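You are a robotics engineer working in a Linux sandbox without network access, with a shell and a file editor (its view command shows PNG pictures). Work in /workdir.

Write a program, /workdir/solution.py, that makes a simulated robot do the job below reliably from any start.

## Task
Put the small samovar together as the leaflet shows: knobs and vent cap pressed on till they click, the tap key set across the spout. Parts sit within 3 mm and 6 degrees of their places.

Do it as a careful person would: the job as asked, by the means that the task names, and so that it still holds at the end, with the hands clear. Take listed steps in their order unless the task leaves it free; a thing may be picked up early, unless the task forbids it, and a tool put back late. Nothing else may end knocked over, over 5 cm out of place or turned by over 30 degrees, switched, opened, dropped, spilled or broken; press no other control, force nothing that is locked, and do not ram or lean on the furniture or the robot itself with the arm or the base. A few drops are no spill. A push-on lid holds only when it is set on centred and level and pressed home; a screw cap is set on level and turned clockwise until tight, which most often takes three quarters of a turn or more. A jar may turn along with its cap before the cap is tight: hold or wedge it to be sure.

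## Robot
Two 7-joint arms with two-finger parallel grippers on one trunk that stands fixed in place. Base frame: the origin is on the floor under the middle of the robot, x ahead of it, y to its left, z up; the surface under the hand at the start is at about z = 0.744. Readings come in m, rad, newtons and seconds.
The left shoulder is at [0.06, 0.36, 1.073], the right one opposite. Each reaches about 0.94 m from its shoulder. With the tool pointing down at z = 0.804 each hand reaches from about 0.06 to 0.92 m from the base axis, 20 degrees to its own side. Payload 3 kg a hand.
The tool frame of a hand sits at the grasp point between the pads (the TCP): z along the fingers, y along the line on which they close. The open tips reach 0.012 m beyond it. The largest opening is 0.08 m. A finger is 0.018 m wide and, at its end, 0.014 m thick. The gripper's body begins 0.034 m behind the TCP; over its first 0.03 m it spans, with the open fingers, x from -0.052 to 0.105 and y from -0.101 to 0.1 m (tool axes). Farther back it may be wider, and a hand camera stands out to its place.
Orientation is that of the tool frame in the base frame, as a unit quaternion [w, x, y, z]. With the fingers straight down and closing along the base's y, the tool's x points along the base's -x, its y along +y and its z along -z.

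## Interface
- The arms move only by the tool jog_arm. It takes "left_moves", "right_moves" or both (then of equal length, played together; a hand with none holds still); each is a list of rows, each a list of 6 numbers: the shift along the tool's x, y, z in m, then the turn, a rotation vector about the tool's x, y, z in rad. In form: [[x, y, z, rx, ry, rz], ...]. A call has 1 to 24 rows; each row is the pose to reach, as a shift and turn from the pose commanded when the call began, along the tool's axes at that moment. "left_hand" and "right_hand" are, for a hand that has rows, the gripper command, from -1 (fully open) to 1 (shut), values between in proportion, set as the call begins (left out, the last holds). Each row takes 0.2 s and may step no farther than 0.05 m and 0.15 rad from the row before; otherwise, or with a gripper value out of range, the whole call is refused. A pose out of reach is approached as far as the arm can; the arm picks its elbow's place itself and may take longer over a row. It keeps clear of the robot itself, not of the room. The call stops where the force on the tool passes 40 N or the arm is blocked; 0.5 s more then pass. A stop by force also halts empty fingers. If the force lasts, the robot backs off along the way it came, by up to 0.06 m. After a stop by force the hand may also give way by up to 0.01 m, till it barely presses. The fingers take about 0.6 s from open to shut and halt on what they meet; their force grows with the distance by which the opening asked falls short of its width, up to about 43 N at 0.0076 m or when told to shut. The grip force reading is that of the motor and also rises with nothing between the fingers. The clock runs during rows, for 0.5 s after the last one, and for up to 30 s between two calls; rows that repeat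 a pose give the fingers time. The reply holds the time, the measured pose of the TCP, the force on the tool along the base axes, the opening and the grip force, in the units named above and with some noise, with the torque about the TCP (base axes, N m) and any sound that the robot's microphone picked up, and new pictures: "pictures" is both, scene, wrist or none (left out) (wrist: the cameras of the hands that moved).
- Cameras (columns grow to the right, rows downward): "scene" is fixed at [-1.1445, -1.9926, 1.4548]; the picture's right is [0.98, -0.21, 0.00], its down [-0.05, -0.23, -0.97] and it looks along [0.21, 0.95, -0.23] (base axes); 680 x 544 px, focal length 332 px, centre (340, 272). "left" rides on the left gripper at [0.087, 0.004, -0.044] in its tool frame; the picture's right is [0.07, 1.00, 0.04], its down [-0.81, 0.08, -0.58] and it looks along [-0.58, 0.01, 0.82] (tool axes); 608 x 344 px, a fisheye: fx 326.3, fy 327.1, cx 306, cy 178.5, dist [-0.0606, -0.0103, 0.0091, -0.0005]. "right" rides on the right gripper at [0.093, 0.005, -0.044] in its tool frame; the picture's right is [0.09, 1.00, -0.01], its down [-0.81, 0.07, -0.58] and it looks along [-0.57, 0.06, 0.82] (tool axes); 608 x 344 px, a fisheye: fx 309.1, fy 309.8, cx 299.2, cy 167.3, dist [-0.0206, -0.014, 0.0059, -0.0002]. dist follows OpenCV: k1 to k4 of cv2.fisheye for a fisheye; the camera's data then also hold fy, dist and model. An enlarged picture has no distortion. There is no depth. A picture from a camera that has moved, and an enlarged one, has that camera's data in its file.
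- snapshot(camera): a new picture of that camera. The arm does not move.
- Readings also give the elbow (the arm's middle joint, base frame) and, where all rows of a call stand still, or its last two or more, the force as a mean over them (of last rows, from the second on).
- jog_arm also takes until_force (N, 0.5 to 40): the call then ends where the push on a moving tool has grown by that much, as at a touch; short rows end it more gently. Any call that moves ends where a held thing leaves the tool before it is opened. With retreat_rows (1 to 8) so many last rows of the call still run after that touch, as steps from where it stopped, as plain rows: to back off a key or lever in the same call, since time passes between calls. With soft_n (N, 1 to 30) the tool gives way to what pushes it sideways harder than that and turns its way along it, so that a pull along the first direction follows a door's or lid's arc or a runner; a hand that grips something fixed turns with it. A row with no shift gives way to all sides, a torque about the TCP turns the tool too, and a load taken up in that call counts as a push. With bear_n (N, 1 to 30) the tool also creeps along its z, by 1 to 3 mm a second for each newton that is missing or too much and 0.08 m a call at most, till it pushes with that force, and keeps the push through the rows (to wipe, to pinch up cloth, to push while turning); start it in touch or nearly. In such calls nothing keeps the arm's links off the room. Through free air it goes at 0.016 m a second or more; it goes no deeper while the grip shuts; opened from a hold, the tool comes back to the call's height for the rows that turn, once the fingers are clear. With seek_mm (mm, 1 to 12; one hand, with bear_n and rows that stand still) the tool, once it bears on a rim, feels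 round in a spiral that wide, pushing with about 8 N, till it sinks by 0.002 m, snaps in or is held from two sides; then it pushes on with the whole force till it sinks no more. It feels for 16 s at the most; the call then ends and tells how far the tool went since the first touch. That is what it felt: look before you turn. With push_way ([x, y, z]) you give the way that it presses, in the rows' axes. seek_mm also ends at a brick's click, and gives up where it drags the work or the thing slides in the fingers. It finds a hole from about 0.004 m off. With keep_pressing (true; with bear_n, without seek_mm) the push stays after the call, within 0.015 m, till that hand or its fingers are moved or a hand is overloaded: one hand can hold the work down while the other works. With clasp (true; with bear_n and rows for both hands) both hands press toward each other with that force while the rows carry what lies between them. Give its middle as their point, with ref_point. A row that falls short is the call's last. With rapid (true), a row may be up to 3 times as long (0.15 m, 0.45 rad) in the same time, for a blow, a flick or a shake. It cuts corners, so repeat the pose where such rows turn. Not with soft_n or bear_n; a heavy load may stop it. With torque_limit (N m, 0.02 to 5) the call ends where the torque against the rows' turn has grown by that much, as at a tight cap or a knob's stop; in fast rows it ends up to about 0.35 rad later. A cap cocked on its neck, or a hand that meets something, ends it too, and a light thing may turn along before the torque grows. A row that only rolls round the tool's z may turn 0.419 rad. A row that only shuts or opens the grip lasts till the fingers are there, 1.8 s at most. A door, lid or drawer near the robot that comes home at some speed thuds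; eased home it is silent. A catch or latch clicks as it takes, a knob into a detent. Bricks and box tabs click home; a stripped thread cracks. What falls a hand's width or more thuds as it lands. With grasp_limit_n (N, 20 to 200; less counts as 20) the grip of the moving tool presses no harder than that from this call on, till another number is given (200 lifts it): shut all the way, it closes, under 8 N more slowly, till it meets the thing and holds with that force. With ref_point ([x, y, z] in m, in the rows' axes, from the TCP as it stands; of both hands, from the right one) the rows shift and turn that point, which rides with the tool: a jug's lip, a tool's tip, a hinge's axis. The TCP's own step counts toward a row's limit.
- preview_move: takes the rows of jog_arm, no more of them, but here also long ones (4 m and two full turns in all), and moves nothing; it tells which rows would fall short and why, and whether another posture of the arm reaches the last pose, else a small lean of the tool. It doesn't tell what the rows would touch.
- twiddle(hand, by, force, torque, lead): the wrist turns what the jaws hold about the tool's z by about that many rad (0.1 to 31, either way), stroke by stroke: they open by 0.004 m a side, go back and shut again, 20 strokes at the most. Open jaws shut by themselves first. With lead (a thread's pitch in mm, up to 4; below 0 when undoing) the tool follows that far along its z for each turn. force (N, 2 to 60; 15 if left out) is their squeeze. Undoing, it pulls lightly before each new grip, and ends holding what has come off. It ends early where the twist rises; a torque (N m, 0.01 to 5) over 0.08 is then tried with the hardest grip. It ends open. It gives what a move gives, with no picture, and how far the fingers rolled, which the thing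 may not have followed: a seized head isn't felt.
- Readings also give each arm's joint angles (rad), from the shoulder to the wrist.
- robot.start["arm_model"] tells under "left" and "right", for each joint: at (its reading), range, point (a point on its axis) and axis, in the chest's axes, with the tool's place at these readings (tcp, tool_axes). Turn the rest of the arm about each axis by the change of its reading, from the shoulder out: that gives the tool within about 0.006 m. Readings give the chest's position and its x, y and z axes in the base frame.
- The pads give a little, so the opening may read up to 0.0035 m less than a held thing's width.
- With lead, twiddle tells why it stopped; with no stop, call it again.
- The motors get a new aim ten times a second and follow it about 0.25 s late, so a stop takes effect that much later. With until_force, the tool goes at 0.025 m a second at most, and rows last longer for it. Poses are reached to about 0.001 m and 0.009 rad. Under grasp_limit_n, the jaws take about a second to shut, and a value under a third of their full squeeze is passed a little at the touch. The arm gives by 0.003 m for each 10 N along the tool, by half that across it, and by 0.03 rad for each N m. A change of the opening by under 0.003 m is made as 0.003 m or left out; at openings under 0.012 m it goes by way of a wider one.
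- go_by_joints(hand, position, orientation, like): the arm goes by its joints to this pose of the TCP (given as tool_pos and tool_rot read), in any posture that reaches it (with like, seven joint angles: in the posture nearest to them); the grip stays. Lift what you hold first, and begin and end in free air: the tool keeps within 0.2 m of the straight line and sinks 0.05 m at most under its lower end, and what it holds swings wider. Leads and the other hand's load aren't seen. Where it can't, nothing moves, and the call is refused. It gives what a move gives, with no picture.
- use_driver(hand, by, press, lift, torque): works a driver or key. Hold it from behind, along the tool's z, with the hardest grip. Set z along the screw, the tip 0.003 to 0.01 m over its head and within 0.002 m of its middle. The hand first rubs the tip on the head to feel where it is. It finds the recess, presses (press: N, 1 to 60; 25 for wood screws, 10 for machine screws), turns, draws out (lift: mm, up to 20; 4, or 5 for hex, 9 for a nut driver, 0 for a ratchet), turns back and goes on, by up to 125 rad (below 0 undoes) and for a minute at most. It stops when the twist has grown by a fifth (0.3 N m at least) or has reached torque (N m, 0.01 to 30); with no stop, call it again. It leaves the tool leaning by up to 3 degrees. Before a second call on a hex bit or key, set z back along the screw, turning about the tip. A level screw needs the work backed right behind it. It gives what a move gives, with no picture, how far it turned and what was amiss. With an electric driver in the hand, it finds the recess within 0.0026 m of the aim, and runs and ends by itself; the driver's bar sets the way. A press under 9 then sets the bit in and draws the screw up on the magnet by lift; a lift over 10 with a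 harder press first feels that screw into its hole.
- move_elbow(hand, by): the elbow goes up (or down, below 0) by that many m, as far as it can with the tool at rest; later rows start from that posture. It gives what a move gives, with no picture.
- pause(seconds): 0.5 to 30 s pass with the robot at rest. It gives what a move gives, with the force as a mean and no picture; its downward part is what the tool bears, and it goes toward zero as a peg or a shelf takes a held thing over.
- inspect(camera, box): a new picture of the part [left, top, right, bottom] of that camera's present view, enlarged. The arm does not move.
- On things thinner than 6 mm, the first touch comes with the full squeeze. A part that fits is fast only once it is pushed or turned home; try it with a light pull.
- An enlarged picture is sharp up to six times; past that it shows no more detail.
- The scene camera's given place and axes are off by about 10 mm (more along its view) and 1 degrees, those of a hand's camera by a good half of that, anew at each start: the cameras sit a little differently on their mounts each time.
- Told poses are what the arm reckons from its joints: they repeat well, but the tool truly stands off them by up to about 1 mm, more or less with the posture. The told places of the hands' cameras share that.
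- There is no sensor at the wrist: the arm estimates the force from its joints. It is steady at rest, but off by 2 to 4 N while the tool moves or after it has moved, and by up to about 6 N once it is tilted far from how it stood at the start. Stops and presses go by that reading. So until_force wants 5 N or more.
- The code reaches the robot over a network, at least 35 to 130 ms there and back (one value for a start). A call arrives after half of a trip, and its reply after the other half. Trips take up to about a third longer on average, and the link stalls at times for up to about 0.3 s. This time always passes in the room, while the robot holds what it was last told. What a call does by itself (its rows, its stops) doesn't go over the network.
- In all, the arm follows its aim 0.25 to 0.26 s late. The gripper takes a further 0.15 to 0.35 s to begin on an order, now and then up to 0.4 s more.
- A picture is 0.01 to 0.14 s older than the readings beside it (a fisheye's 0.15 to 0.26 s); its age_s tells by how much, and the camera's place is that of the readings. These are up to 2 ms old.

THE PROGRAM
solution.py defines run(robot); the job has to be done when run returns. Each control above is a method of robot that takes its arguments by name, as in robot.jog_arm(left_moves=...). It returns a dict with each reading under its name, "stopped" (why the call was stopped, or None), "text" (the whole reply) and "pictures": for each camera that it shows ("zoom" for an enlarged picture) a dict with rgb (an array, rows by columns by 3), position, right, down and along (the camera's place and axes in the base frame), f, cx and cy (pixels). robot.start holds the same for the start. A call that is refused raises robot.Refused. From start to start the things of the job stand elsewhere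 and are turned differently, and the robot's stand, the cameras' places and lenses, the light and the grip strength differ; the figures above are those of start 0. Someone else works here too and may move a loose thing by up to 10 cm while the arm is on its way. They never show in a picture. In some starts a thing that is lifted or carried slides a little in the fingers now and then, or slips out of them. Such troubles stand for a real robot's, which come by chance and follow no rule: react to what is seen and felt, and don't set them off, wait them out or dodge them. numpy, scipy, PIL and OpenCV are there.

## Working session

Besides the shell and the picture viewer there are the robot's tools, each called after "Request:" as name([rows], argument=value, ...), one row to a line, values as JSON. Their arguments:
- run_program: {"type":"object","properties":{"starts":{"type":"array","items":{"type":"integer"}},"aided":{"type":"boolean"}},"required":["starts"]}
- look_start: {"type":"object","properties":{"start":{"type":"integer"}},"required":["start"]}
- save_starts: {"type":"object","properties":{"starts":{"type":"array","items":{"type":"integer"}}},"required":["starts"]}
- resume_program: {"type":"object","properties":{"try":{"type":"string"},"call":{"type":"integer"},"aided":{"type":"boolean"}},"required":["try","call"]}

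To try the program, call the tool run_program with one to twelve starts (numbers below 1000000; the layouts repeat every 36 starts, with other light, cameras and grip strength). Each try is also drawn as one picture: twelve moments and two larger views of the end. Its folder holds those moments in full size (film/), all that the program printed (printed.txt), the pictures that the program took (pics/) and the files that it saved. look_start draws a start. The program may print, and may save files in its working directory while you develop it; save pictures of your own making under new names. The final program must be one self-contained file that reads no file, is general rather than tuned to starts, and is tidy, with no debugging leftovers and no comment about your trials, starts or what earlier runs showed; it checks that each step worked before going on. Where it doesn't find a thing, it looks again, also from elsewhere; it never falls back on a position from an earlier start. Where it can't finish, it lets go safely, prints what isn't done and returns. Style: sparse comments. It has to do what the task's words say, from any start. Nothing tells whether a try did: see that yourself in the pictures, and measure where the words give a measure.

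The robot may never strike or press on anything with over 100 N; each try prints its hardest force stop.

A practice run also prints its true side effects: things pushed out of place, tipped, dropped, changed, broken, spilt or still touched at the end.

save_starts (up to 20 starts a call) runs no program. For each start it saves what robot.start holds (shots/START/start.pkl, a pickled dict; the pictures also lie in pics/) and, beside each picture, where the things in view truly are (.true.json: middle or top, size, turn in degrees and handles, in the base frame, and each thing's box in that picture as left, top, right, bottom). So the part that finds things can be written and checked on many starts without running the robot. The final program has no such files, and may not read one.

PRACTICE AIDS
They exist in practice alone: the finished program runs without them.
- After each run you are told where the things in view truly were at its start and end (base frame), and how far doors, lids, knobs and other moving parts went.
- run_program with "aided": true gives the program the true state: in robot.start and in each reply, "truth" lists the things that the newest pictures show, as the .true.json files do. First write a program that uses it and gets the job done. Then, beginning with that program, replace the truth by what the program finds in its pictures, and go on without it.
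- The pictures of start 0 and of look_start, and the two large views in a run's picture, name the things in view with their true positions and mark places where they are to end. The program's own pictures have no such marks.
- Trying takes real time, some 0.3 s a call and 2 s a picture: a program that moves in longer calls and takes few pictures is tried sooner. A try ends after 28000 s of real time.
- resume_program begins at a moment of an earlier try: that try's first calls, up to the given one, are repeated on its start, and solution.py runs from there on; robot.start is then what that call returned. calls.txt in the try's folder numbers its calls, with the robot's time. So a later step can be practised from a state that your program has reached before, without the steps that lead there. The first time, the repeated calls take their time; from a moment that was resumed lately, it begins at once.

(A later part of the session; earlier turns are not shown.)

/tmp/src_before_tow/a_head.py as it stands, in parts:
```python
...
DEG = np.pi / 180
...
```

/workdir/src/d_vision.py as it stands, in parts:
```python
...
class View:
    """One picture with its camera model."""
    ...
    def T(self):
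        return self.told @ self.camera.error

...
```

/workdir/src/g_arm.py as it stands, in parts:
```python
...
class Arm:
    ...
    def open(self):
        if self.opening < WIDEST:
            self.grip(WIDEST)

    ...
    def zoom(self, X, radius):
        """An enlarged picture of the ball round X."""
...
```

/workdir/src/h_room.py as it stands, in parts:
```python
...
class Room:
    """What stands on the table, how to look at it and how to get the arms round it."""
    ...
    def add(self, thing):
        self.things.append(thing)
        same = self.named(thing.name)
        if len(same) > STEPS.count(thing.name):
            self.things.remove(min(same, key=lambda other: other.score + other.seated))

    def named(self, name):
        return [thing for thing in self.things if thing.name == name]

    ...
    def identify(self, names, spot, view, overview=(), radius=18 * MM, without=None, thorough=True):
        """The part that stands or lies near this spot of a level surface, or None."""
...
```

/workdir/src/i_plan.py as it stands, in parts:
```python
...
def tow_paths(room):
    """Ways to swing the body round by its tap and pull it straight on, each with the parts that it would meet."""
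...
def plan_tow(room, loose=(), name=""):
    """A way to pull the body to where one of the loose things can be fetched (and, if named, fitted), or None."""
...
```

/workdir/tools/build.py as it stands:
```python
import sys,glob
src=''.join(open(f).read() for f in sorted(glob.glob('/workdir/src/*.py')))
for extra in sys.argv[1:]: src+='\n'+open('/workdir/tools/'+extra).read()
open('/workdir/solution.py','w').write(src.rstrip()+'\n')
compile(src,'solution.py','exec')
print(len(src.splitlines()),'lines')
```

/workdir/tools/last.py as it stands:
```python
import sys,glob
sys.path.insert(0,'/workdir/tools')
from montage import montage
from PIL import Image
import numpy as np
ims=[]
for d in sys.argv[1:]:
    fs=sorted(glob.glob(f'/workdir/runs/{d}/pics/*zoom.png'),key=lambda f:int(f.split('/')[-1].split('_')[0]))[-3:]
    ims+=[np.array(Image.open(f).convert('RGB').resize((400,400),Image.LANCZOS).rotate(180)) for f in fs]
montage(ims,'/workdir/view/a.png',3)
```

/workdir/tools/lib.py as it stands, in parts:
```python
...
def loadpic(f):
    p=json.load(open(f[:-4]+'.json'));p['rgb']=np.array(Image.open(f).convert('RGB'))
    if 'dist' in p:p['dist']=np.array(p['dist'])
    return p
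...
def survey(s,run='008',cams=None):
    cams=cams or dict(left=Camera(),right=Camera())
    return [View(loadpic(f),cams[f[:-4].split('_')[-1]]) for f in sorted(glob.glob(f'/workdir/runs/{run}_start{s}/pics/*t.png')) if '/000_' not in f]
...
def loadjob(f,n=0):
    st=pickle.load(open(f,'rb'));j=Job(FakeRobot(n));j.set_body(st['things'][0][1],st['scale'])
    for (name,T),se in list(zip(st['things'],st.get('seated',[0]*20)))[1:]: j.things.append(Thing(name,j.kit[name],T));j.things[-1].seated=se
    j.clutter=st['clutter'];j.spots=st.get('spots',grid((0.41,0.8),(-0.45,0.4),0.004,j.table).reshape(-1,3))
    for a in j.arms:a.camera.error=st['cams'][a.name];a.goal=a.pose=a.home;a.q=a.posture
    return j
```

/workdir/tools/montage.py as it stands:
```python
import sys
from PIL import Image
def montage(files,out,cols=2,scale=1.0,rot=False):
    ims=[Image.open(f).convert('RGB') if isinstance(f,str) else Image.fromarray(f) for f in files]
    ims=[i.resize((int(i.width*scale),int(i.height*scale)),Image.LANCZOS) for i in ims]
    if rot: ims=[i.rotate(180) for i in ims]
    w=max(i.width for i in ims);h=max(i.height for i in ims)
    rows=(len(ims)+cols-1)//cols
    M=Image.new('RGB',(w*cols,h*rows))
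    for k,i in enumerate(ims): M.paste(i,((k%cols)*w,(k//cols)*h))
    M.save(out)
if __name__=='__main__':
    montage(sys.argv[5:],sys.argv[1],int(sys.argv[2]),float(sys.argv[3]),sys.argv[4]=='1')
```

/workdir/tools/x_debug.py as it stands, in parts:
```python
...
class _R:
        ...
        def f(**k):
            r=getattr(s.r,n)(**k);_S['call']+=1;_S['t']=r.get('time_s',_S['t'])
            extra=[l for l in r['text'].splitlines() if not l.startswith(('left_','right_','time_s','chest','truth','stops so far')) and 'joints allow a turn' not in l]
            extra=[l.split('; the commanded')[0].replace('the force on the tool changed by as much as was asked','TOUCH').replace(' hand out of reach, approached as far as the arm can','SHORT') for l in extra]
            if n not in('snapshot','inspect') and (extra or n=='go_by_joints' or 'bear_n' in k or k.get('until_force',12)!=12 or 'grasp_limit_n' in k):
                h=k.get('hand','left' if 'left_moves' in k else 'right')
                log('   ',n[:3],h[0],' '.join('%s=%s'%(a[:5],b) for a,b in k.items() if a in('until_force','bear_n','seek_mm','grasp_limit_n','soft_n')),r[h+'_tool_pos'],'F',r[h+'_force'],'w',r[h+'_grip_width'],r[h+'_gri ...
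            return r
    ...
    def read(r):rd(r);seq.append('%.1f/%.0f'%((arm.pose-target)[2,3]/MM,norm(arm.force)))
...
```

View /workdir/view/a.png

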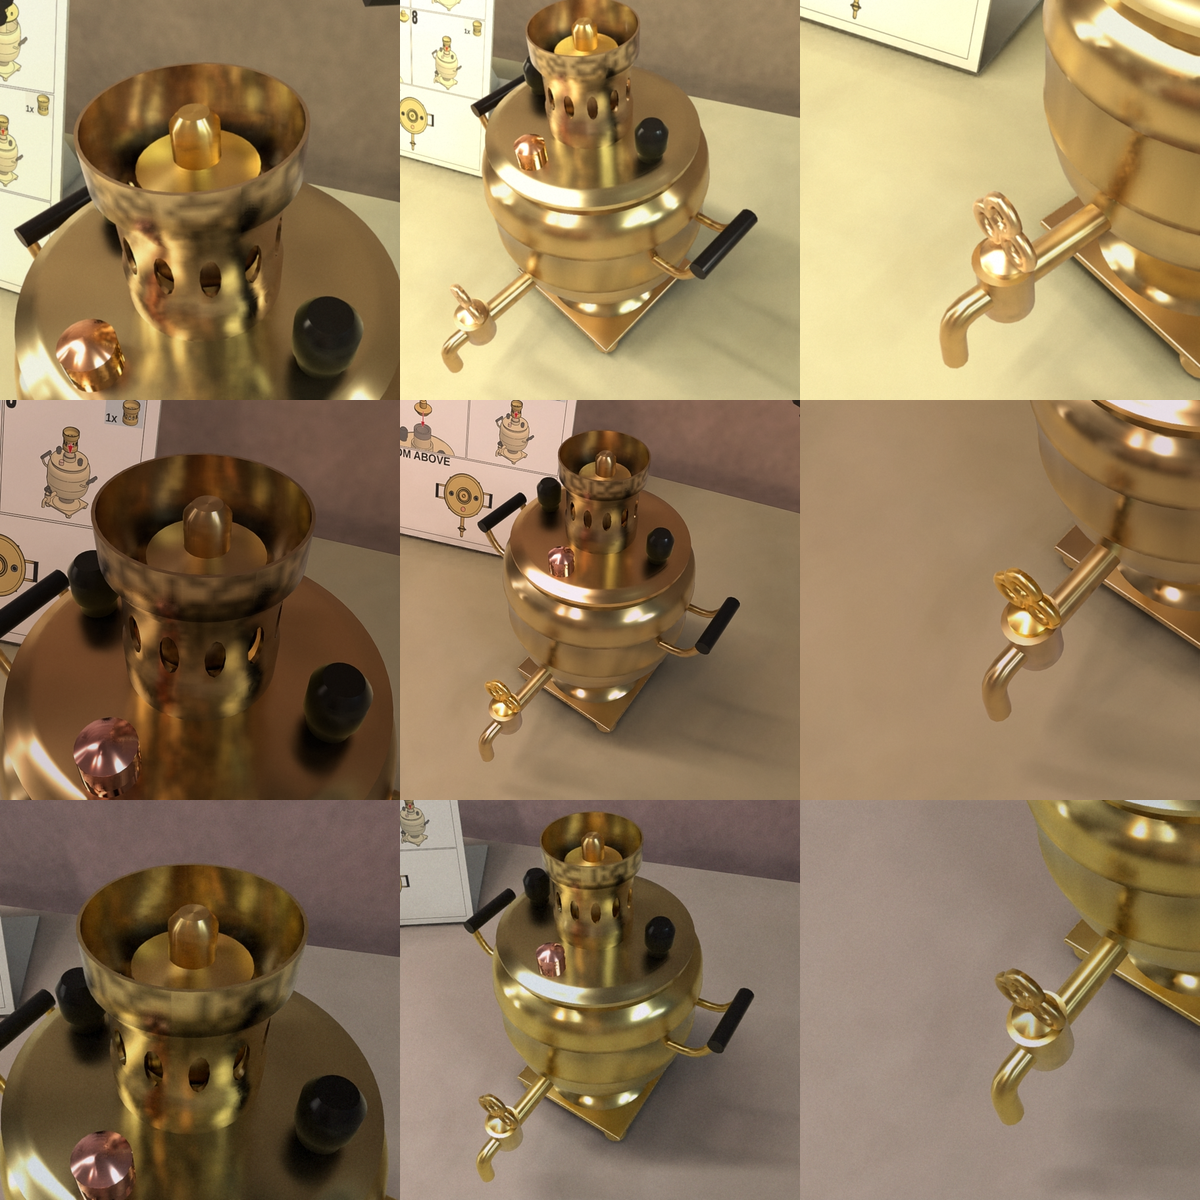

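Request:
run_program(starts=[28,29,30,31,32])

```text
start 28: the program ran to its end; ended at 669 s after 318 calls; force stops 0; side effects: none; picture: runs/041_start28/film.png
truly, at the start (base frame, m): trefoil tap key middle [0.558, -0.065, 0.767], turned -50.0 degrees; charcoal basket middle [0.497, 0.041, 0.77], turned -113.0 degrees; samovar lid ring middle [0.657, 0.275, 0.754], turned -87.0 degrees; chimney damper middle [0.544, 0.134, 0.752], turned 78.0 degrees; pierced crown middle [0.671, -0.284, 0.77], turned 88.0 degrees; black lid knob middle [0.73, 0.539, 0.749], turned 146.0 degrees; black lid knob middle [0.824, -0.216, 0.749], turned 38.0 degrees; copper vent cap middle [0.538, 0.277, 0.748], turned -14.0 degrees; samovar body middle [0.711, 0.05, 0.843], turned -139.0 degrees
truly, at the end (base frame, m): trefoil tap key middle [0.66, 0.108, 0.838], turned -139.0 degrees; charcoal basket middle [0.733, 0.024, 0.928], turned -133.0 degrees; samovar lid ring middle [0.732, 0.024, 0.916], turned -139.0 degrees; chimney damper middle [0.733, 0.024, 0.963], turned 86.0 degrees; pierced crown middle [0.733, 0.024, 0.944], turned 114.0 degrees; black lid knob middle [0.699, -0.005, 0.925], turned -169.0 degrees; copper vent cap middle [0.703, 0.058, 0.922], turned -32.0 degrees
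The samovar is put together.

start 29: the program ran to its end; ended at 762 s after 367 calls; force stops 0; side effects: none; picture: runs/041_start29/film.png
truly, at the start (base frame, m): trefoil tap key middle [0.861, -0.305, 0.762], turned -116.0 degrees; charcoal basket middle [0.414, -0.276, 0.765], turned 20.0 degrees; samovar lid ring middle [0.717, 0.202, 0.749], turned -37.0 degrees; chimney damper middle [0.684, 0.329, 0.747], turned -93.0 degrees; pierced crown middle [0.505, 0.162, 0.765], turned -48.0 degrees; black lid knob middle [0.59, 0.159, 0.744], turned 174.0 degrees; black lid knob middle [0.684, -0.244, 0.744], turned 9.0 degrees; copper vent cap middle [0.572, 0.053, 0.742], turned -70.0 degrees; samovar body middle [0.685, -0.078, 0.842], turned -69.0 degrees
truly, at the end (base frame, m): trefoil tap key middle [0.609, -0.106, 0.837], turned -69.0 degrees; charcoal basket middle [0.717, -0.065, 0.932], turned 51.0 degrees; samovar lid ring middle [0.718, -0.065, 0.919], turned -69.0 degrees; chimney damper middle [0.717, -0.065, 0.968], turned -133.0 degrees; pierced crown middle [0.717, -0.064, 0.948], turned -71.0 degrees; black lid knob middle [0.735, -0.108, 0.929], turned -68.0 degrees; black lid knob middle [0.701, -0.021, 0.929], turned 141.0 degrees; copper vent cap middle [0.674, -0.082, 0.925], turned -64.0 degrees
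lid: it is no longer where it was
The samovar is put together.

start 30: the program ran to its end; ended at 703 s after 328 calls; force stops 0; side effects: none; picture: runs/041_start30/film.png
truly, at the start (base frame, m): trefoil tap key middle [0.569, -0.259, 0.774], turned -6.0 degrees; charcoal basket middle [0.619, 0.189, 0.777], turned 141.0 degrees; samovar lid ring middle [0.795, 0.156, 0.761], turned 6.0 degrees; chimney damper middle [0.531, 0.036, 0.76], turned 173.0 degrees; pierced crown middle [0.706, -0.362, 0.777], turned 135.0 degrees; black lid knob middle [0.573, -0.471, 0.756], turned -89.0 degrees; black lid knob middle [0.602, 0.233, 0.756], turned 5.0 degrees; copper vent cap middle [0.6, 0.08, 0.755], turned -166.0 degrees; samovar body middle [0.755, -0.062, 0.852], turned -116.0 degrees
truly, at the end (base frame, m): trefoil tap key middle [0.685, -0.027, 0.847], turned 64.0 degrees; charcoal basket middle [0.786, -0.076, 0.938], turned 136.0 degrees; samovar lid ring middle [0.785, -0.077, 0.926], turned -116.0 degrees; chimney damper middle [0.786, -0.076, 0.973], turned 147.0 degrees; pierced crown middle [0.785, -0.076, 0.954], turned 154.0 degrees; black lid knob middle [0.765, -0.118, 0.935], turned -130.0 degrees; copper vent cap middle [0.745, -0.058, 0.932], turned -177.0 degrees
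The samovar is put together.

start 31: the program ran to its end; ended at 1346 s after 531 calls; force stops 0; side effects: none; picture: runs/041_start31/film.png
truly, at the start (base frame, m): trefoil tap key middle [0.427, -0.231, 0.766], turned -179.0 degrees; charcoal basket middle [0.507, 0.398, 0.77], turned -140.0 degrees; samovar lid ring middle [0.695, 0.322, 0.752], turned -179.0 degrees; chimney damper middle [0.53, 0.253, 0.75], turned -76.0 degrees; pierced crown middle [0.759, -0.189, 0.77], turned 165.0 degrees; black lid knob middle [0.403, -0.093, 0.746], turned 16.0 degrees; black lid knob middle [0.557, -0.312, 0.746], turned 82.0 degrees; copper vent cap middle [0.755, 0.2, 0.745], turned 117.0 degrees; samovar body middle [0.696, 0.047, 0.853], turned -90.0 degrees
truly, at the end (base frame, m): trefoil tap key middle [0.608, 0.048, 0.847], turned -91.0 degrees; charcoal basket middle [0.735, 0.047, 0.949], turned -171.0 degrees; samovar lid ring middle [0.734, 0.048, 0.936], turned -89.0 degrees; chimney damper middle [0.53, 0.253, 0.75], turned -76.0 degrees; pierced crown middle [0.759, -0.189, 0.77], turned 165.0 degrees; black lid knob middle [0.733, 0.098, 0.946], turned 62.0 degrees; black lid knob middle [0.735, -0.002, 0.946], turned -103.0 degrees; copper vent cap middle [0.808, 0.137, 0.745], turned 120.0 degrees
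lid: it is not in the fingers
cap: it is no longer where it was
cap: no way was found to fetch it
cap: no way was found to fetch it
cap: no way was found to fetch it
cap: no way was found to fetch it
cap: no way was found to fetch it
cap: no way was found to fetch it
cap: no way was found to fetch it
cap: no way was found to fetch it
cap: no way was found to fetch it
Stopped: the cap could not be fitted. Not done: cap, damper, crown.

start 32: the program ran to its end; ended at 694 s after 329 calls; force stops 0; side effects: none; picture: runs/041_start32/film.png
truly, at the start (base frame, m): trefoil tap key middle [0.518, -0.044, 0.762], turned -102.0 degrees; charcoal basket middle [0.691, -0.422, 0.765], turned 23.0 degrees; samovar lid ring middle [0.673, 0.033, 0.748], turned 87.0 degrees; chimney damper middle [0.443, 0.187, 0.746], turned -77.0 degrees; pierced crown middle [0.641, 0.15, 0.765], turned 163.0 degrees; black lid knob middle [0.848, -0.324, 0.742], turned -82.0 degrees; black lid knob middle [0.66, -0.617, 0.742], turned 27.0 degrees; copper vent cap middle [0.448, 0.126, 0.74], turned -32.0 degrees; samovar body middle [0.74, -0.187, 0.849], turned -68.0 degrees
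truly, at the end (base frame, m): trefoil tap key middle [0.658, -0.22, 0.843], turned -70.0 degrees; charcoal basket middle [0.777, -0.173, 0.946], turned 45.0 degrees; samovar lid ring middle [0.777, -0.173, 0.932], turned -68.0 degrees; chimney damper middle [0.777, -0.173, 0.985], turned -116.0 degrees; pierced crown middle [0.778, -0.173, 0.964], turned 139.0 degrees; black lid knob middle [0.758, -0.126, 0.943], turned 73.0 degrees; copper vent cap middle [0.73, -0.192, 0.939], turned -69.0 degrees
key: it has shifted
The samovar is put together.
```

```bash
cd /workdir; cp solution.py tools/solution_v1.py; python tools/last.py 041_start28 041_start30 041_start32; ls runs/041_start31/pics/*t.png | tail -8; cd tools; python - <<'E'
from montage import montage
import glob
fs=sorted(glob.glob('/workdir/runs/041_start31/pics/*t.png'),key=lambda f:int(f.split('/')[-1].split('_')[0]))[-6:]
montage(fs,'/workdir/view/b.png',2,1.0,True)
E
```

```text
runs/041_start31/pics/552_right.png
runs/041_start31/pics/555_right.png
runs/041_start31/pics/565_left.png
runs/041_start31/pics/568_left.png
runs/041_start31/pics/571_left.png
runs/041_start31/pics/576_right.png
runs/041_start31/pics/579_right.png
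runs/041_start31/pics/582_right.png
```

View /workdir/view/a.png

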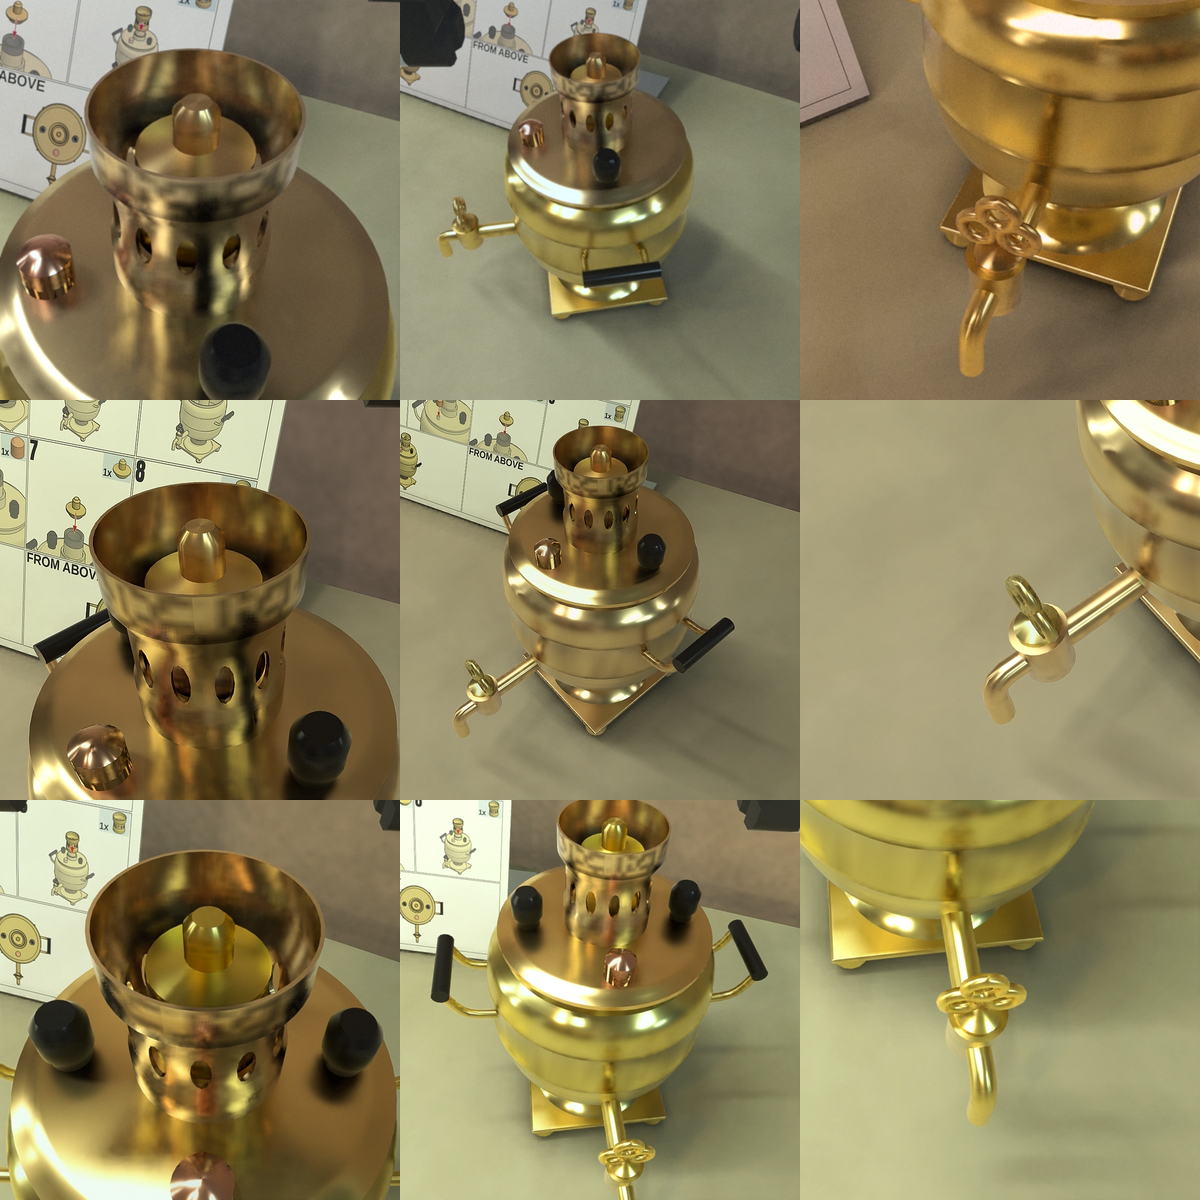

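View /workdir/view/b.png

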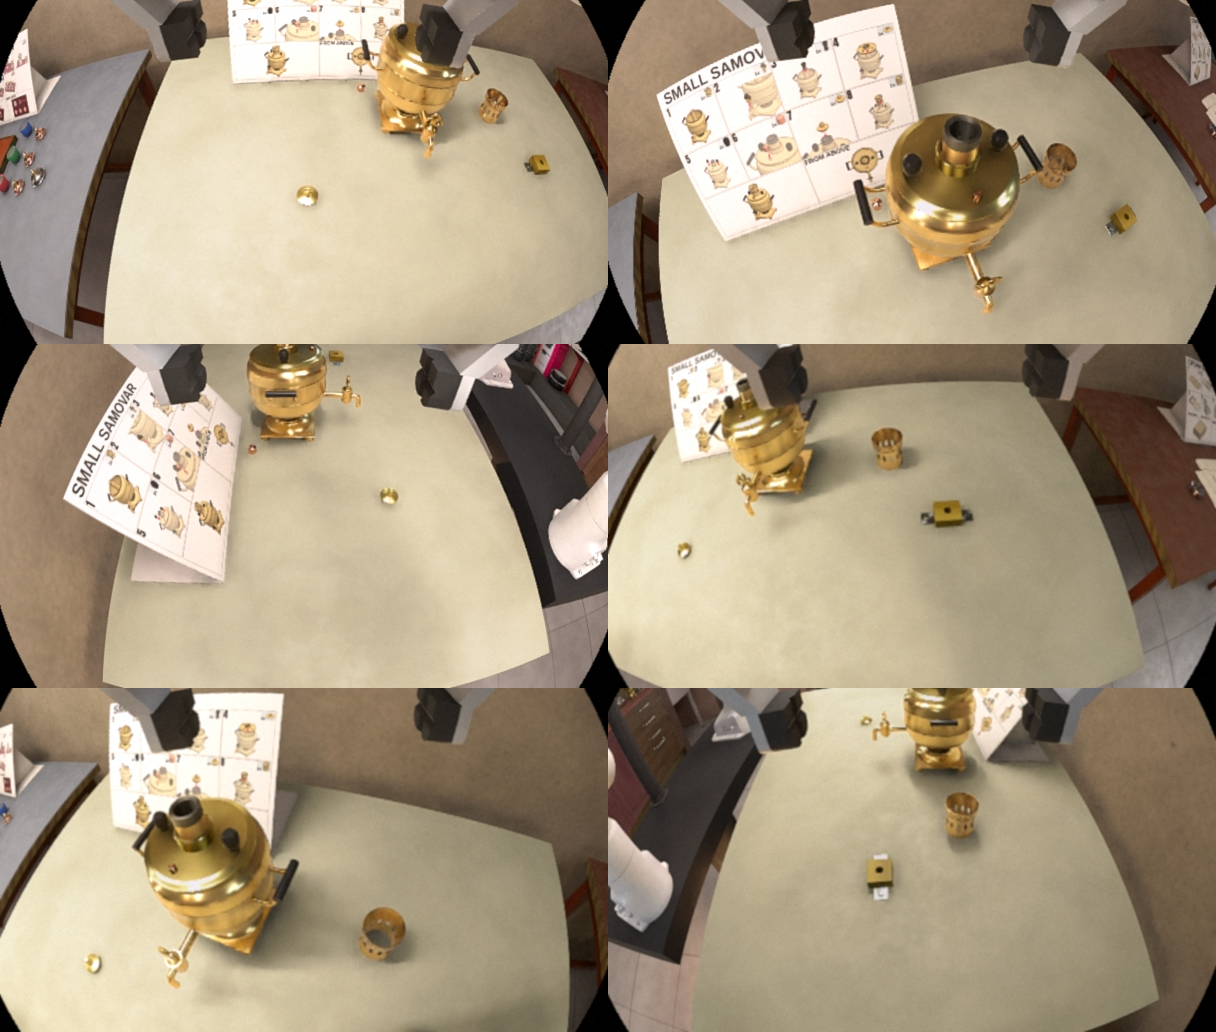

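```bash
cd /workdir; python tools/build.py x_debug.py; cat tools/x_debug.py; cd tools; python - <<'E'
from montage import montage
import glob
from PIL import Image
import numpy as np
fs=sorted(glob.glob('/workdir/runs/041_start28/pics/*zoom.png'),key=lambda f:int(f.split('/')[-1].split('_')[0]))[-11:-3]
montage([np.array(Image.open(f).convert('RGB').resize((300,300)).rotate(180)) for f in fs],'/workdir/view/a.png',4)
E
```

```text
2274 lines
import pickle as _pk, time as _tm, traceback as _tb
from PIL import Image as _Im
np.set_printoptions(precision=4,suppress=True,linewidth=200)
_L=open('log.txt','w');_S=dict(n=0,job=None,truth=None,call=0,t=0)
def log(*a): print('[%d %.0fs]'%(_S['call'],_S['t']),*a,file=_L,flush=True)
def _d(A,B):
    return 'd=%s r=%s'%(np.round((B[:3,3]-A[:3,3])*1000,1),np.round(rotvec(B[:3,:3]@A[:3,:3].T)/DEG,1))
class _R:
    def __init__(s,r):
        s.r=r;s.start=r.start;s.Refused=r.Refused
        if r.start['time_s']>1:
            for n in('left','right'):
                w,x,y,z=r.start[n+'_tool_rot'];R=Rotation.from_quat([x,y,z,w]).as_matrix();up=max(0,1.15-r.start[n+'_tool_pos'][2])
                r.jog_arm(**{n+'_moves':[list(R.T@UP*up*k/12)+[0,0,0] for k in range(1,13)],n+'_hand':-1})
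            for n,sd in(('left',1),('right',-1)):
                q=np.array(r.start['arm_model'][n]['at'])
                a=r.go_by_joints(hand=n,position=[0.39,0.4*sd,1.15],orientation=[0,0,1,0],like=[0,-0.7,0,2.5,0,1.36,0])
            s.start={**r.start,**r.pause(seconds=1),'pictures':{n:r.snapshot(camera=n)['pictures'][n] for n in('left','right')}}
    def __getattr__(s,n):
        def f(**k):
            r=getattr(s.r,n)(**k);_S['call']+=1;_S['t']=r.get('time_s',_S['t'])
            extra=[l for l in r['text'].splitlines() if not l.startswith(('left_','right_','time_s','chest','truth','stops so far')) and 'joints allow a turn' not in l]
            extra=[l.split('; the commanded')[0].replace('the force on the tool changed by as much as was asked','TOUCH').replace(' hand out of reach, approached as far as the arm can','SHORT') for l in extra]
            if n not in('snapshot','inspect') and (extra or n=='go_by_joints' or 'bear_n' in k or k.get('until_force',12)!=12 or 'grasp_limit_n' in k):
                h=k.get('hand','left' if 'left_moves' in k else 'right')
                log('   ',n[:3],h[0],' '.join('%s=%s'%(a[:5],b) for a,b in k.items() if a in('until_force','bear_n','seek_mm','grasp_limit_n','soft_n')),r[h+'_tool_pos'],'F',r[h+'_force'],'w',r[h+'_grip_width'],r[h+'_gripper_force'],' | '.join(extra)[:200])
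            return r
        return f
_loc=locate
def locate(shape,guesses,views,radius,doubt,level=True,axes=np.eye(3),others=(),**k):
    T,s=_loc(shape,guesses,views,radius,doubt,level,axes,others,**k)
    who=_tb.extract_stack()[-2].name
    if who not in('identify','sighting','fitted'):
        name=[n for n,x in _S['job'].kit.items() if x.lathes[0] is shape.lathes[0]][0];v=views[0];_S['n']+=1
        log('  fit%03d'%_S['n'],who,name,'sup %.2f'%s,_d(guesses[0],T))
        im=v.rgb.copy();t=Trace(shape,T,v,others)
        for q,o in zip(t.uv,t.weight):cv2.circle(im,tuple(np.round(q*16).astype(int)),14,(0,255,0) if o==1 else (0,200,255),-1,cv2.LINE_AA,4)
        _Im.fromarray(im).save('fit%03d.jpg'%_S['n'],quality=90)
    return T,s
_pm=plan_step
def plan_step(room,loose,seats):
    t=_tm.process_time();thing,p=_pm(room,loose,seats)
    if seats or not p:log('  plan',thing.name,thing.middle,'->',p and p.goal[:3,3],p and p.rough,p and '%s cost %.1f lean %.0f/%.0f'%(p.arm.name,p.cost,angle((thing.T@p.grip)[:3,2],-UP)/DEG,angle((p.goal@p.grip)[:3,2],-UP)/DEG),'%.1fs'%(_tm.process_time()-t))
    return thing,p
def _wrap(cls,n,show=lambda s,r:''):
    f=getattr(cls,n)
    def g(s,*a,**k):
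        try:r=f(s,*a,**k)
        except Failed as e: log(n,'FAILED',e);raise
        if show(s,r) is not None:log(n,*[x for x in a if isinstance(x,str)],show(s,r))
        return r
    setattr(cls,n,g)
def _state(s,name):
    _pk.dump(dict(things=[(t.name,t.T) for t in s.things],seated=[t.seated for t in s.things],scale=s.body.shape.scale,cams={a.name:a.camera.error for a in s.arms},clutter=s.clutter,spots=s.spots),open(name,'wb'))
def _stock(s,r):
    _state(s,'state.pkl' if not _S.get('st') else 'state%d.pkl'%_S['call']);_S['st']=1
    return ' '.join('%s %.2f'%(t.name,t.score) for t in s.things)
_press=Job.press
def press(s,arm,target):
    seq=[];rd=arm.read
    def read(r):rd(r);seq.append('%.1f/%.0f'%((arm.pose-target)[2,3]/MM,norm(arm.force)))
    arm.read=read;z=(arm.pose-target)[2,3]/MM
    r=_press(s,arm,target);del arm.read;log('  pressed',r,'%.1f'%z,*seq);return r
Job.press=press
_wrap(Job,'tow_body');_wrap(Job,'hand_over');_wrap(Job,'swivel');_wrap(Job,'follow_body',lambda s,r:'%s lid %s'%(r,[round(heading((inv(s.body.T)@t.T)[:,0])/DEG,1) for t in s.named('lid')]));_wrap(Job,'search_seats',lambda s,r:r);_wrap(Job,'fit');_wrap(Job,'take_stock',_stock);_wrap(Job,'identify',lambda s,r:r and '%s %.2f %s tilt %.0f'%(r.name,r.score,r.middle,angle(r.T[:3,2],UP)/DEG))
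_init=Job.__init__
def _i(s,r):_init(s,r);_S['job']=s
Job.__init__=_i
_asm=Job.assemble
def _a(s):
    try:_asm(s)
    except Failed: raise
    except Exception: log(_tb.format_exc());print('CRASH');raise
Job.assemble=_a
_run=run
def run(robot):
    try:_run(_R(robot))
    except Exception: log(_tb.format_exc());print('CRASH',_tb.format_exc().splitlines()[-1])
    if _S['job'] and _S['job'].body:_state(_S['job'],'end.pkl')
    import resource;log('maxrss',resource.getrusage(0).ru_maxrss//1000,'cpu %.0f'%_tm.process_time())
```

View /workdir/view/a.png

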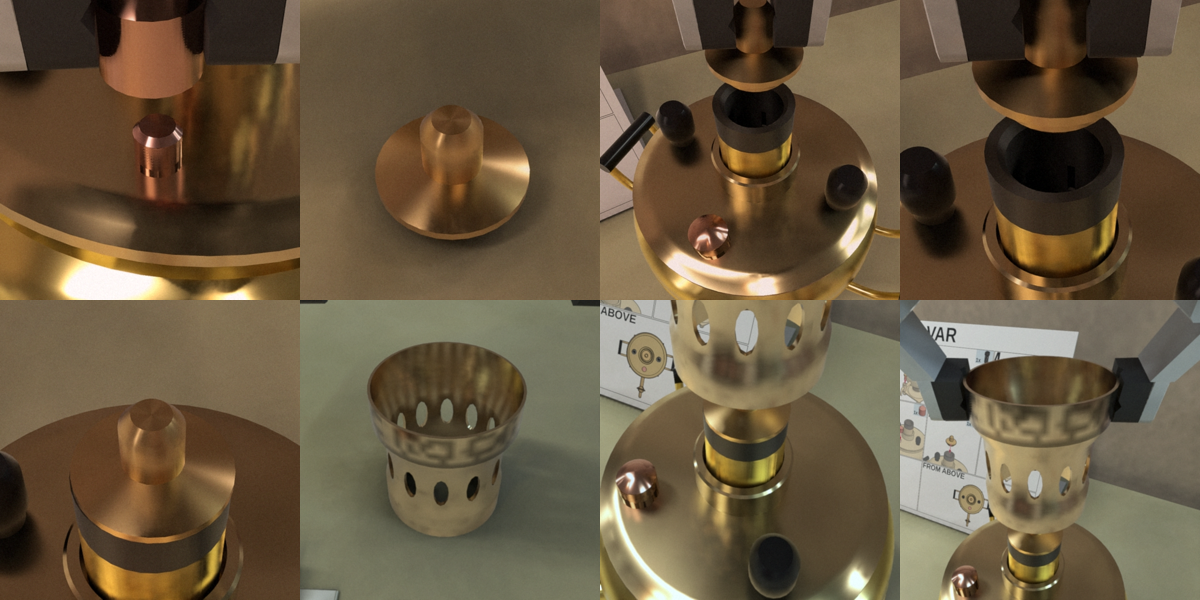

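Request:
run_program(starts=[31], aided=true)

```text
start 31: the program ran to its end; ended at 684 s after 336 calls; force stops 0; side effects: none; picture: runs/042_start31/film.png
truly, at the start (base frame, m): trefoil tap key middle [0.427, -0.231, 0.766], turned -179.0 degrees; charcoal basket middle [0.507, 0.398, 0.77], turned -140.0 degrees; samovar lid ring middle [0.695, 0.322, 0.752], turned -179.0 degrees; chimney damper middle [0.53, 0.253, 0.75], turned -76.0 degrees; pierced crown middle [0.759, -0.189, 0.77], turned 165.0 degrees; black lid knob middle [0.403, -0.093, 0.746], turned 16.0 degrees; black lid knob middle [0.557, -0.312, 0.746], turned 82.0 degrees; copper vent cap middle [0.755, 0.2, 0.745], turned 117.0 degrees; samovar body middle [0.696, 0.047, 0.853], turned -90.0 degrees
truly, at the end (base frame, m): trefoil tap key middle [0.608, 0.047, 0.847], turned -90.0 degrees; charcoal basket middle [0.735, 0.047, 0.949], turned -171.0 degrees; samovar lid ring middle [0.734, 0.047, 0.936], turned -90.0 degrees; chimney damper middle [0.735, 0.047, 0.988], turned -91.0 degrees; pierced crown middle [0.734, 0.047, 0.968], turned 180.0 degrees; black lid knob middle [0.734, 0.097, 0.946], turned 79.0 degrees; black lid knob middle [0.734, -0.003, 0.946], turned 26.0 degrees; copper vent cap middle [0.684, 0.047, 0.943], turned 174.0 degrees
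knob: it is not in the fingers
The samovar is put together.
```

```bash
cd /workdir/tools; cat > t45.py <<'E'
from lib import *
import lib
j=loadjob('../runs/042_start31/end.pkl')
j0=loadjob('../runs/042_start31/state.pkl')
for n in('cap','damper','crown'):
    t=j.named(n)[0];t.T=j0.named(n)[0].T;t.seated=False
cap=j.named('cap')[0];cap.T[:2,3]=0.808,0.137
cams={a.name:a.camera for a in j.arms}
fs=sorted(glob.glob('../runs/041_start31/pics/*t.png'),key=lambda f:int(f.split('/')[-1].split('_')[0]))[-6:]
j.survey([View(loadpic(f),cams[f[:-4].split('_')[-1]]) for f in fs])
for n in('roomy','knobs_can_go_on','plan_step'):
    def w(f,n=n):
        def g(*a,**k):
            r=f(*a,**k)
            if sys._getframe(1).f_code.co_name=='plan_tow':print(n[:5],int(bool(r[1]) if n=='plan_step' else r),(a[0].body.T[:2,3] if n!='roomy' else ''),end='; ')
            return r
        return g
    setattr(lib,n,w(getattr(lib,n)))
r0=Room.route
def route(s,*a,**k):
    r=r0(s,*a,**k)
    if sys._getframe(1).f_code.co_name=='plan_tow':print('route',bool(r),end='; ')
    return r
Room.route=route
print(j.body.shape.scale,[(t.name,t.seated) for t in j.things])
print(len(list(tow_paths(j))));tow=plan_tow(j,[cap],'cap');print(tow and (tow.path[-1][:2,3],[b.name for b in tow.blockers]))
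E
time python t45.py | cut -c1-2500
```

```text
1.0691566205806833 [('body', True), ('lid', True), ('crown', False), ('damper', False), ('basket', True), ('knob', True), ('cap', False), ('knob', True), ('key', True)]
76
roomy 1 ; route True; knobs 1 [ 0.6147 -0.0662]; plan_ 1 [ 0.6147 -0.0662]; (array([ 0.6147, -0.0662]), [])
real	0m17.610s
user	0m17.800s
sys	0m0.078s
```

```bash
cd /workdir/tools; python - <<'E'
from montage import montage
import glob
from PIL import Image, ImageDraw
import numpy as np
key=lambda f:int(f.split('/')[-1].split('_')[0])
al=sorted(glob.glob('/workdir/runs/041_start31/pics/*.png'),key=key)
print(' '.join(f.split('/')[-1][:5] for f in al))
fs=[f for f in al if 'zoom' in f][-16:]
ims=[]
for f in fs:
    im=Image.open(f).convert('RGB').resize((300,300)).rotate(180);ImageDraw.Draw(im).text((3,3),f.split('/')[-1],fill='red');ims.append(np.array(im))
montage(ims,'/workdir/view/a.png',4)
E
sed -n 285,380p ../runs/041_start31/calls.txt | awk '{printf "%s:%s:%s ", $1,$2,substr($4,1,4)}'
```

```text
000_s 000_l 000_r 006_l 010_l 014_l 019_r 023_r 027_r 031_z 035_z 039_z 043_z 046_z 053_z 057_z 061_z 065_z 068_z 072_z 079_z 083_z 088_z 092_z 096_z 101_z 104_z 108_z 109_z 114_z 119_z 127_z 128_z 135_z 140_z 149_z 150_z 156_z 162_z 171_z 172_z 175_z 187_z 192_z 202_z 209_z 219_z 220_z 239_z 252_z 256_z 268_z 291_z 295_z 301_l 304_l 307_l 313_r 316_r 320_r 325_z 329_z 330_z 334_z 335_z 340_z 346_l 349_l 352_l 357_r 360_r 364_r 369_z 374_l 377_l 380_l 385_r 388_r 391_r 397_z 402_l 405_l 408_l 413_r 416_r 419_r 425_z 429_l 432_l 436_l 441_r 444_r 447_r 452_z 457_l 460_l 463_l 468_r 471_r 474_r 479_z 484_l 487_l 490_l 495_r 498_r 501_r 506_z 511_l 514_l 517_l 522_r 525_r 528_r 533_z 538_l 541_l 544_l 549_r 552_r 555_r 560_z 565_l 568_l 571_l 576_r 579_r 582_r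 587_z
285:587.1:insp 286:587.5:insp 287:593.1:jog_ 288:594.2:paus 289:594.4:insp 290:594.8:insp 291:600.3:jog_ 292:605.8:jog_ 293:609.6:jog_ 294:610.7:paus 295:610.8:insp 296:646.2:jog_ 297:650.2:jog_ 298:652.7:jog_ 299:653.8:paus 300:653.9:snap 301:656.3:jog_ 302:657.4:paus 303:657.5:snap 304:660.6:jog_ 305:661.7:paus 306:661.8:snap 307:667.1:jog_ 308:668.7:go_b 309:671.3:jog_ 310:672.4:paus 311:672.5:snap 312:675.1:jog_ 313:676.2:paus 314:676.3:snap 315:679.5:jog_ 316:680.6:paus 317:680.7:snap 318:686.4:jog_ 319:692.3:go_b 320:697.7:jog_ 321:698.8:paus 322:698.9:insp 323:734.0:jog_ 324:737.1:jog_ 325:738.2:paus 326:738.3:snap 327:740.8:jog_ 328:741.9:paus 329:742.0:snap 330:745.0:jog_ 331:746.1:paus 332:746.2:snap 333:751.5:jog_ 334:753.2:go_b 335:756.3:jog_ 336:757.4:paus 337:757.5:snap 338:760.1:jog_ 339:761.2:paus 340:761.3:snap 341:764.5:jog_ 342:765.6:paus 343:765.7:snap 344:771.4:jog_ 345:773.2:go_b 346:778.4:jog_ 347:779.5:paus 348:779.6:insp 349:814.8:jog_ 350:817.3:jog_ 351:818.4:paus 352:818.5:snap 353:821.1:jog_ 354:822.2:paus 355:822.4:snap 356:825.6:jog_ 357:826.7:paus 358:826.8:snap 359:832.0:jog_ 360:833.7:go_b 361:836.2:jog_ 362:837.3:paus 363:837.4:snap 364:839.9:jog_ 365:841.0:paus 366:841.0:snap 367:844.3:jog_ 368:845.4:paus 369:845.5:snap 370:851.2:jog_ 371:852.9:go_b 372:858.3:jog_ 373:859.4:paus 374:859.5:insp 375:894.7:jog_ 376:897.1:jog_ 377:898.2:paus 378:898.3:snap 379:900.9:jog_ 380:902.0:paus 
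```

View /workdir/view/a.png

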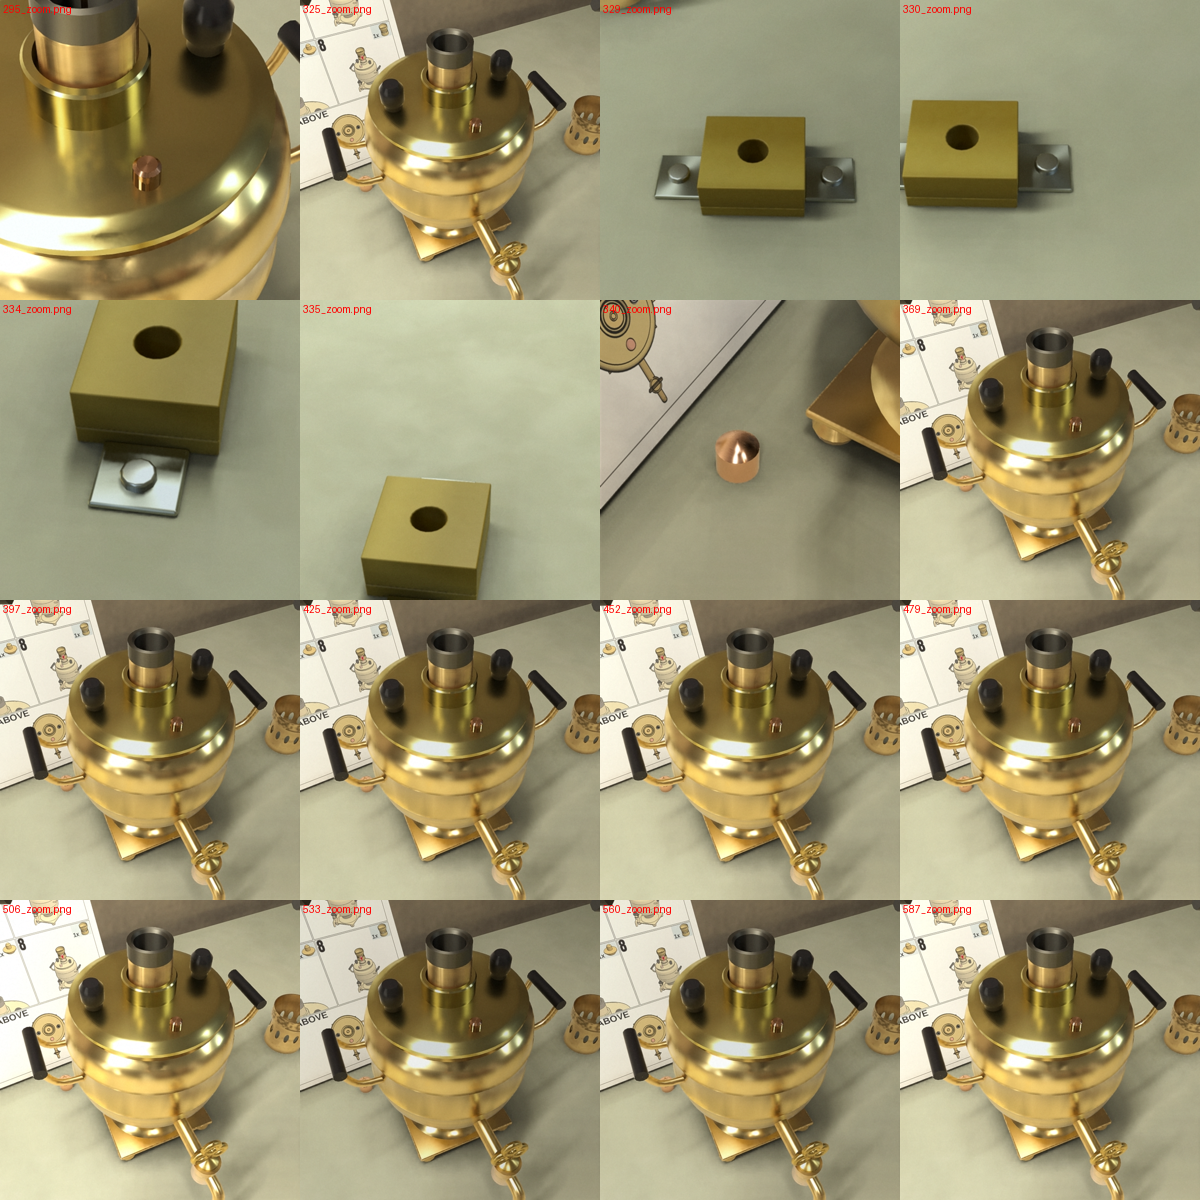

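```bash
cd /workdir/tools; python - <<'E'
s=open('t45.py').read()
s=s.replace("print(j.body.shape.scale,","""j.things.remove(cap)
v=View(loadpic('../runs/041_start31/pics/340_zoom.png'),cams['left'])
cap=j.identify(['cap'],np.array([0.808,0.137,j.table]),v);print(cap.middle,cap.tilt/DEG,cap.score);j.add(cap)
k=int(sys.argv[1])
fs=sorted(glob.glob('../runs/041_start31/pics/*t.png'),key=lambda f:int(f.split('/')[-1].split('_')[0]))[2:][6*k:6*k+6];print(fs[0])
j.survey([View(loadpic(f),cams[f[:-4].split('_')[-1]]) for f in fs])
print(j.body.shape.scale,""")
open('t46.py','w').write(s)
E
for k in 1 2 3 4; do python t46.py $k > /tmp/o$k.txt 2>&1 & done; wait; cat /tmp/o[1-4].txt | cut -c1-1500
```

```text
[0.8076 0.1371 0.745 ] 0.00015579673100036317 0.8973936542950935
../runs/041_start31/pics/301_left.png
1.0691566205806833 [('body', True), ('lid', True), ('crown', False), ('damper', False), ('basket', True), ('knob', True), ('knob', True), ('key', True), ('cap', False)]
86
roomy 1 ; route True; knobs 1 [ 0.6147 -0.0662]; plan_ 0 [ 0.6147 -0.0662]; roomy 1 ; route True; knobs 1 [ 0.5624 -0.0605]; plan_ 0 [ 0.5624 -0.0605]; roomy 1 ; route True; knobs 1 [ 0.5972 -0.0408]; plan_ 0 [ 0.5972 -0.0408]; roomy 1 ; route True; knobs 1 [ 0.6623 -0.0577]; plan_ 0 [ 0.6623 -0.0577]; roomy 1 ; route True; knobs 1 [ 0.509  -0.0395]; plan_ 0 [ 0.509  -0.0395]; roomy 1 ; route True; knobs 1 [ 0.5467 -0.0261]; plan_ 0 [ 0.5467 -0.0261]; roomy 1 ; route True; knobs 1 [ 0.5276 -0.0803]; plan_ 0 [ 0.5276 -0.0803]; roomy 1 ; route True; knobs 1 [ 0.6456 -0.0407]; plan_ 0 [ 0.6456 -0.0407]; roomy 1 ; route True; knobs 1 [ 0.4928 -0.1   ]; plan_ 0 [ 0.4928 -0.1   ]; roomy 1 ; route True; knobs 1 [ 0.5839 -0.0917]; plan_ 0 [ 0.5839 -0.0917]; None
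[0.8076 0.1371 0.745 ] 0.00015579673100036317 0.8973936542950935
../runs/041_start31/pics/346_left.png
1.0691566205806833 [('body', True), ('lid', True), ('crown', False), ('damper', False), ('basket', True), ('knob', True), ('knob', True), ('key', True), ('cap', False)]
67
roomy 1 ; route True; knobs 1 [ 0.5624 -0.0605]; plan_ 0 [ 0.5624 -0.0605]; roomy 1 ; route True; knobs 1 [ 0.5972 -0.0408]; plan_ 0 [ 0.5972 -0.0408]; roomy 1 ; route True; knobs 1 [ 0.509  -0.0395]; plan_ 0 [ 0.509  -0.0395]; roomy 1 ; route True; knobs 1 [ 0.5467 -0.0261]; plan_ 0 [ 0.5467 -0.0261]; roomy 1 ; route True; knobs 1 [ 0.5276 -0.0803]; plan_ 0 [ 0.5276 -0.0803]; roomy 1 ; route True; knobs 1 [ 0.4928 -0.1   ]; plan_ 0 [ 0.4928 -0.1   ]; roomy 1 ; route True; knobs 1 [ 0.5844 -0.0127]; plan_ 0 [ 0.5844 -0.0127]; roomy 1 ; route True; knobs 1 [ 0.632 -0.021]; plan_ 0 [ 0.632 -0.021]; roomy 1 ; route True; knobs 1 [0.4977 0.0038]; plan_ 0 [0.4977 0.0038]; roomy 1 ; route True; knobs 1 [0.5372 0.0105]; plan_ 0 [0.5372 0.0105]; None
[0.8076 0.1371 0.745 ] 0.00015579673100036317 0.8973936542950935
../runs/041_start31/pics/374_left.png
1.0691566205806833 [('body', True), ('lid', True), ('crown', False), ('damper', False), ('basket', True), ('knob', True), ('knob', True), ('key', True), ('cap', False)]
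86
roomy 1 ; route True; knobs 1 [ 0.6147 -0.0662]; plan_ 1 [ 0.6147 -0.0662]; (array([ 0.6147, -0.0662]), [])
[0.8076 0.1371 0.745 ] 0.00015579673100036317 0.8973936542950935
../runs/041_start31/pics/402_left.png
1.0691566205806833 [('body', True), ('lid', True), ('crown', False), ('damper', False), ('basket', True), ('knob', True), ('knob', True), ('key', True), ('cap', False)]
86
roomy 1 ; route True; knobs 1 [ 0.6147 -0.0662]; plan_ 0 [ 0.6147 -0.0662]; roomy 1 ; route True; knobs 1 [ 0.5624 -0.0605]; plan_ 0 [ 0.5624 -0.0605]; roomy 1 ; route True; knobs 1 [ 0.5972 -0.0408]; plan_ 0 [ 0.5972 -0.0408]; roomy 1 ; route True; knobs 1 [ 0.6623 -0.0577]; plan_ 0 [ 0.6623 -0.0577]; roomy 1 ; route True; knobs 1 [ 0.509  -0.0395]; plan_ 0 [ 0.509  -0.0395]; roomy 1 ; route True; knobs 1 [ 0.5467 -0.0261]; plan_ 0 [ 0.5467 -0.0261]; roomy 1 ; route True; knobs 1 [ 0.5276 -0.0803]; plan_ 0 [ 0.5276 -0.0803]; roomy 1 ; route True; knobs 1 [ 0.6456 -0.0407]; plan_ 0 [ 0.6456 -0.0407]; roomy 1 ; route True; knobs 1 [ 0.4928 -0.1   ]; plan_ 0 [ 0.4928 -0.1   ]; roomy 1 ; route True; knobs 1 [ 0.5839 -0.0917]; plan_ 0 [ 0.5839 -0.0917]; None
```

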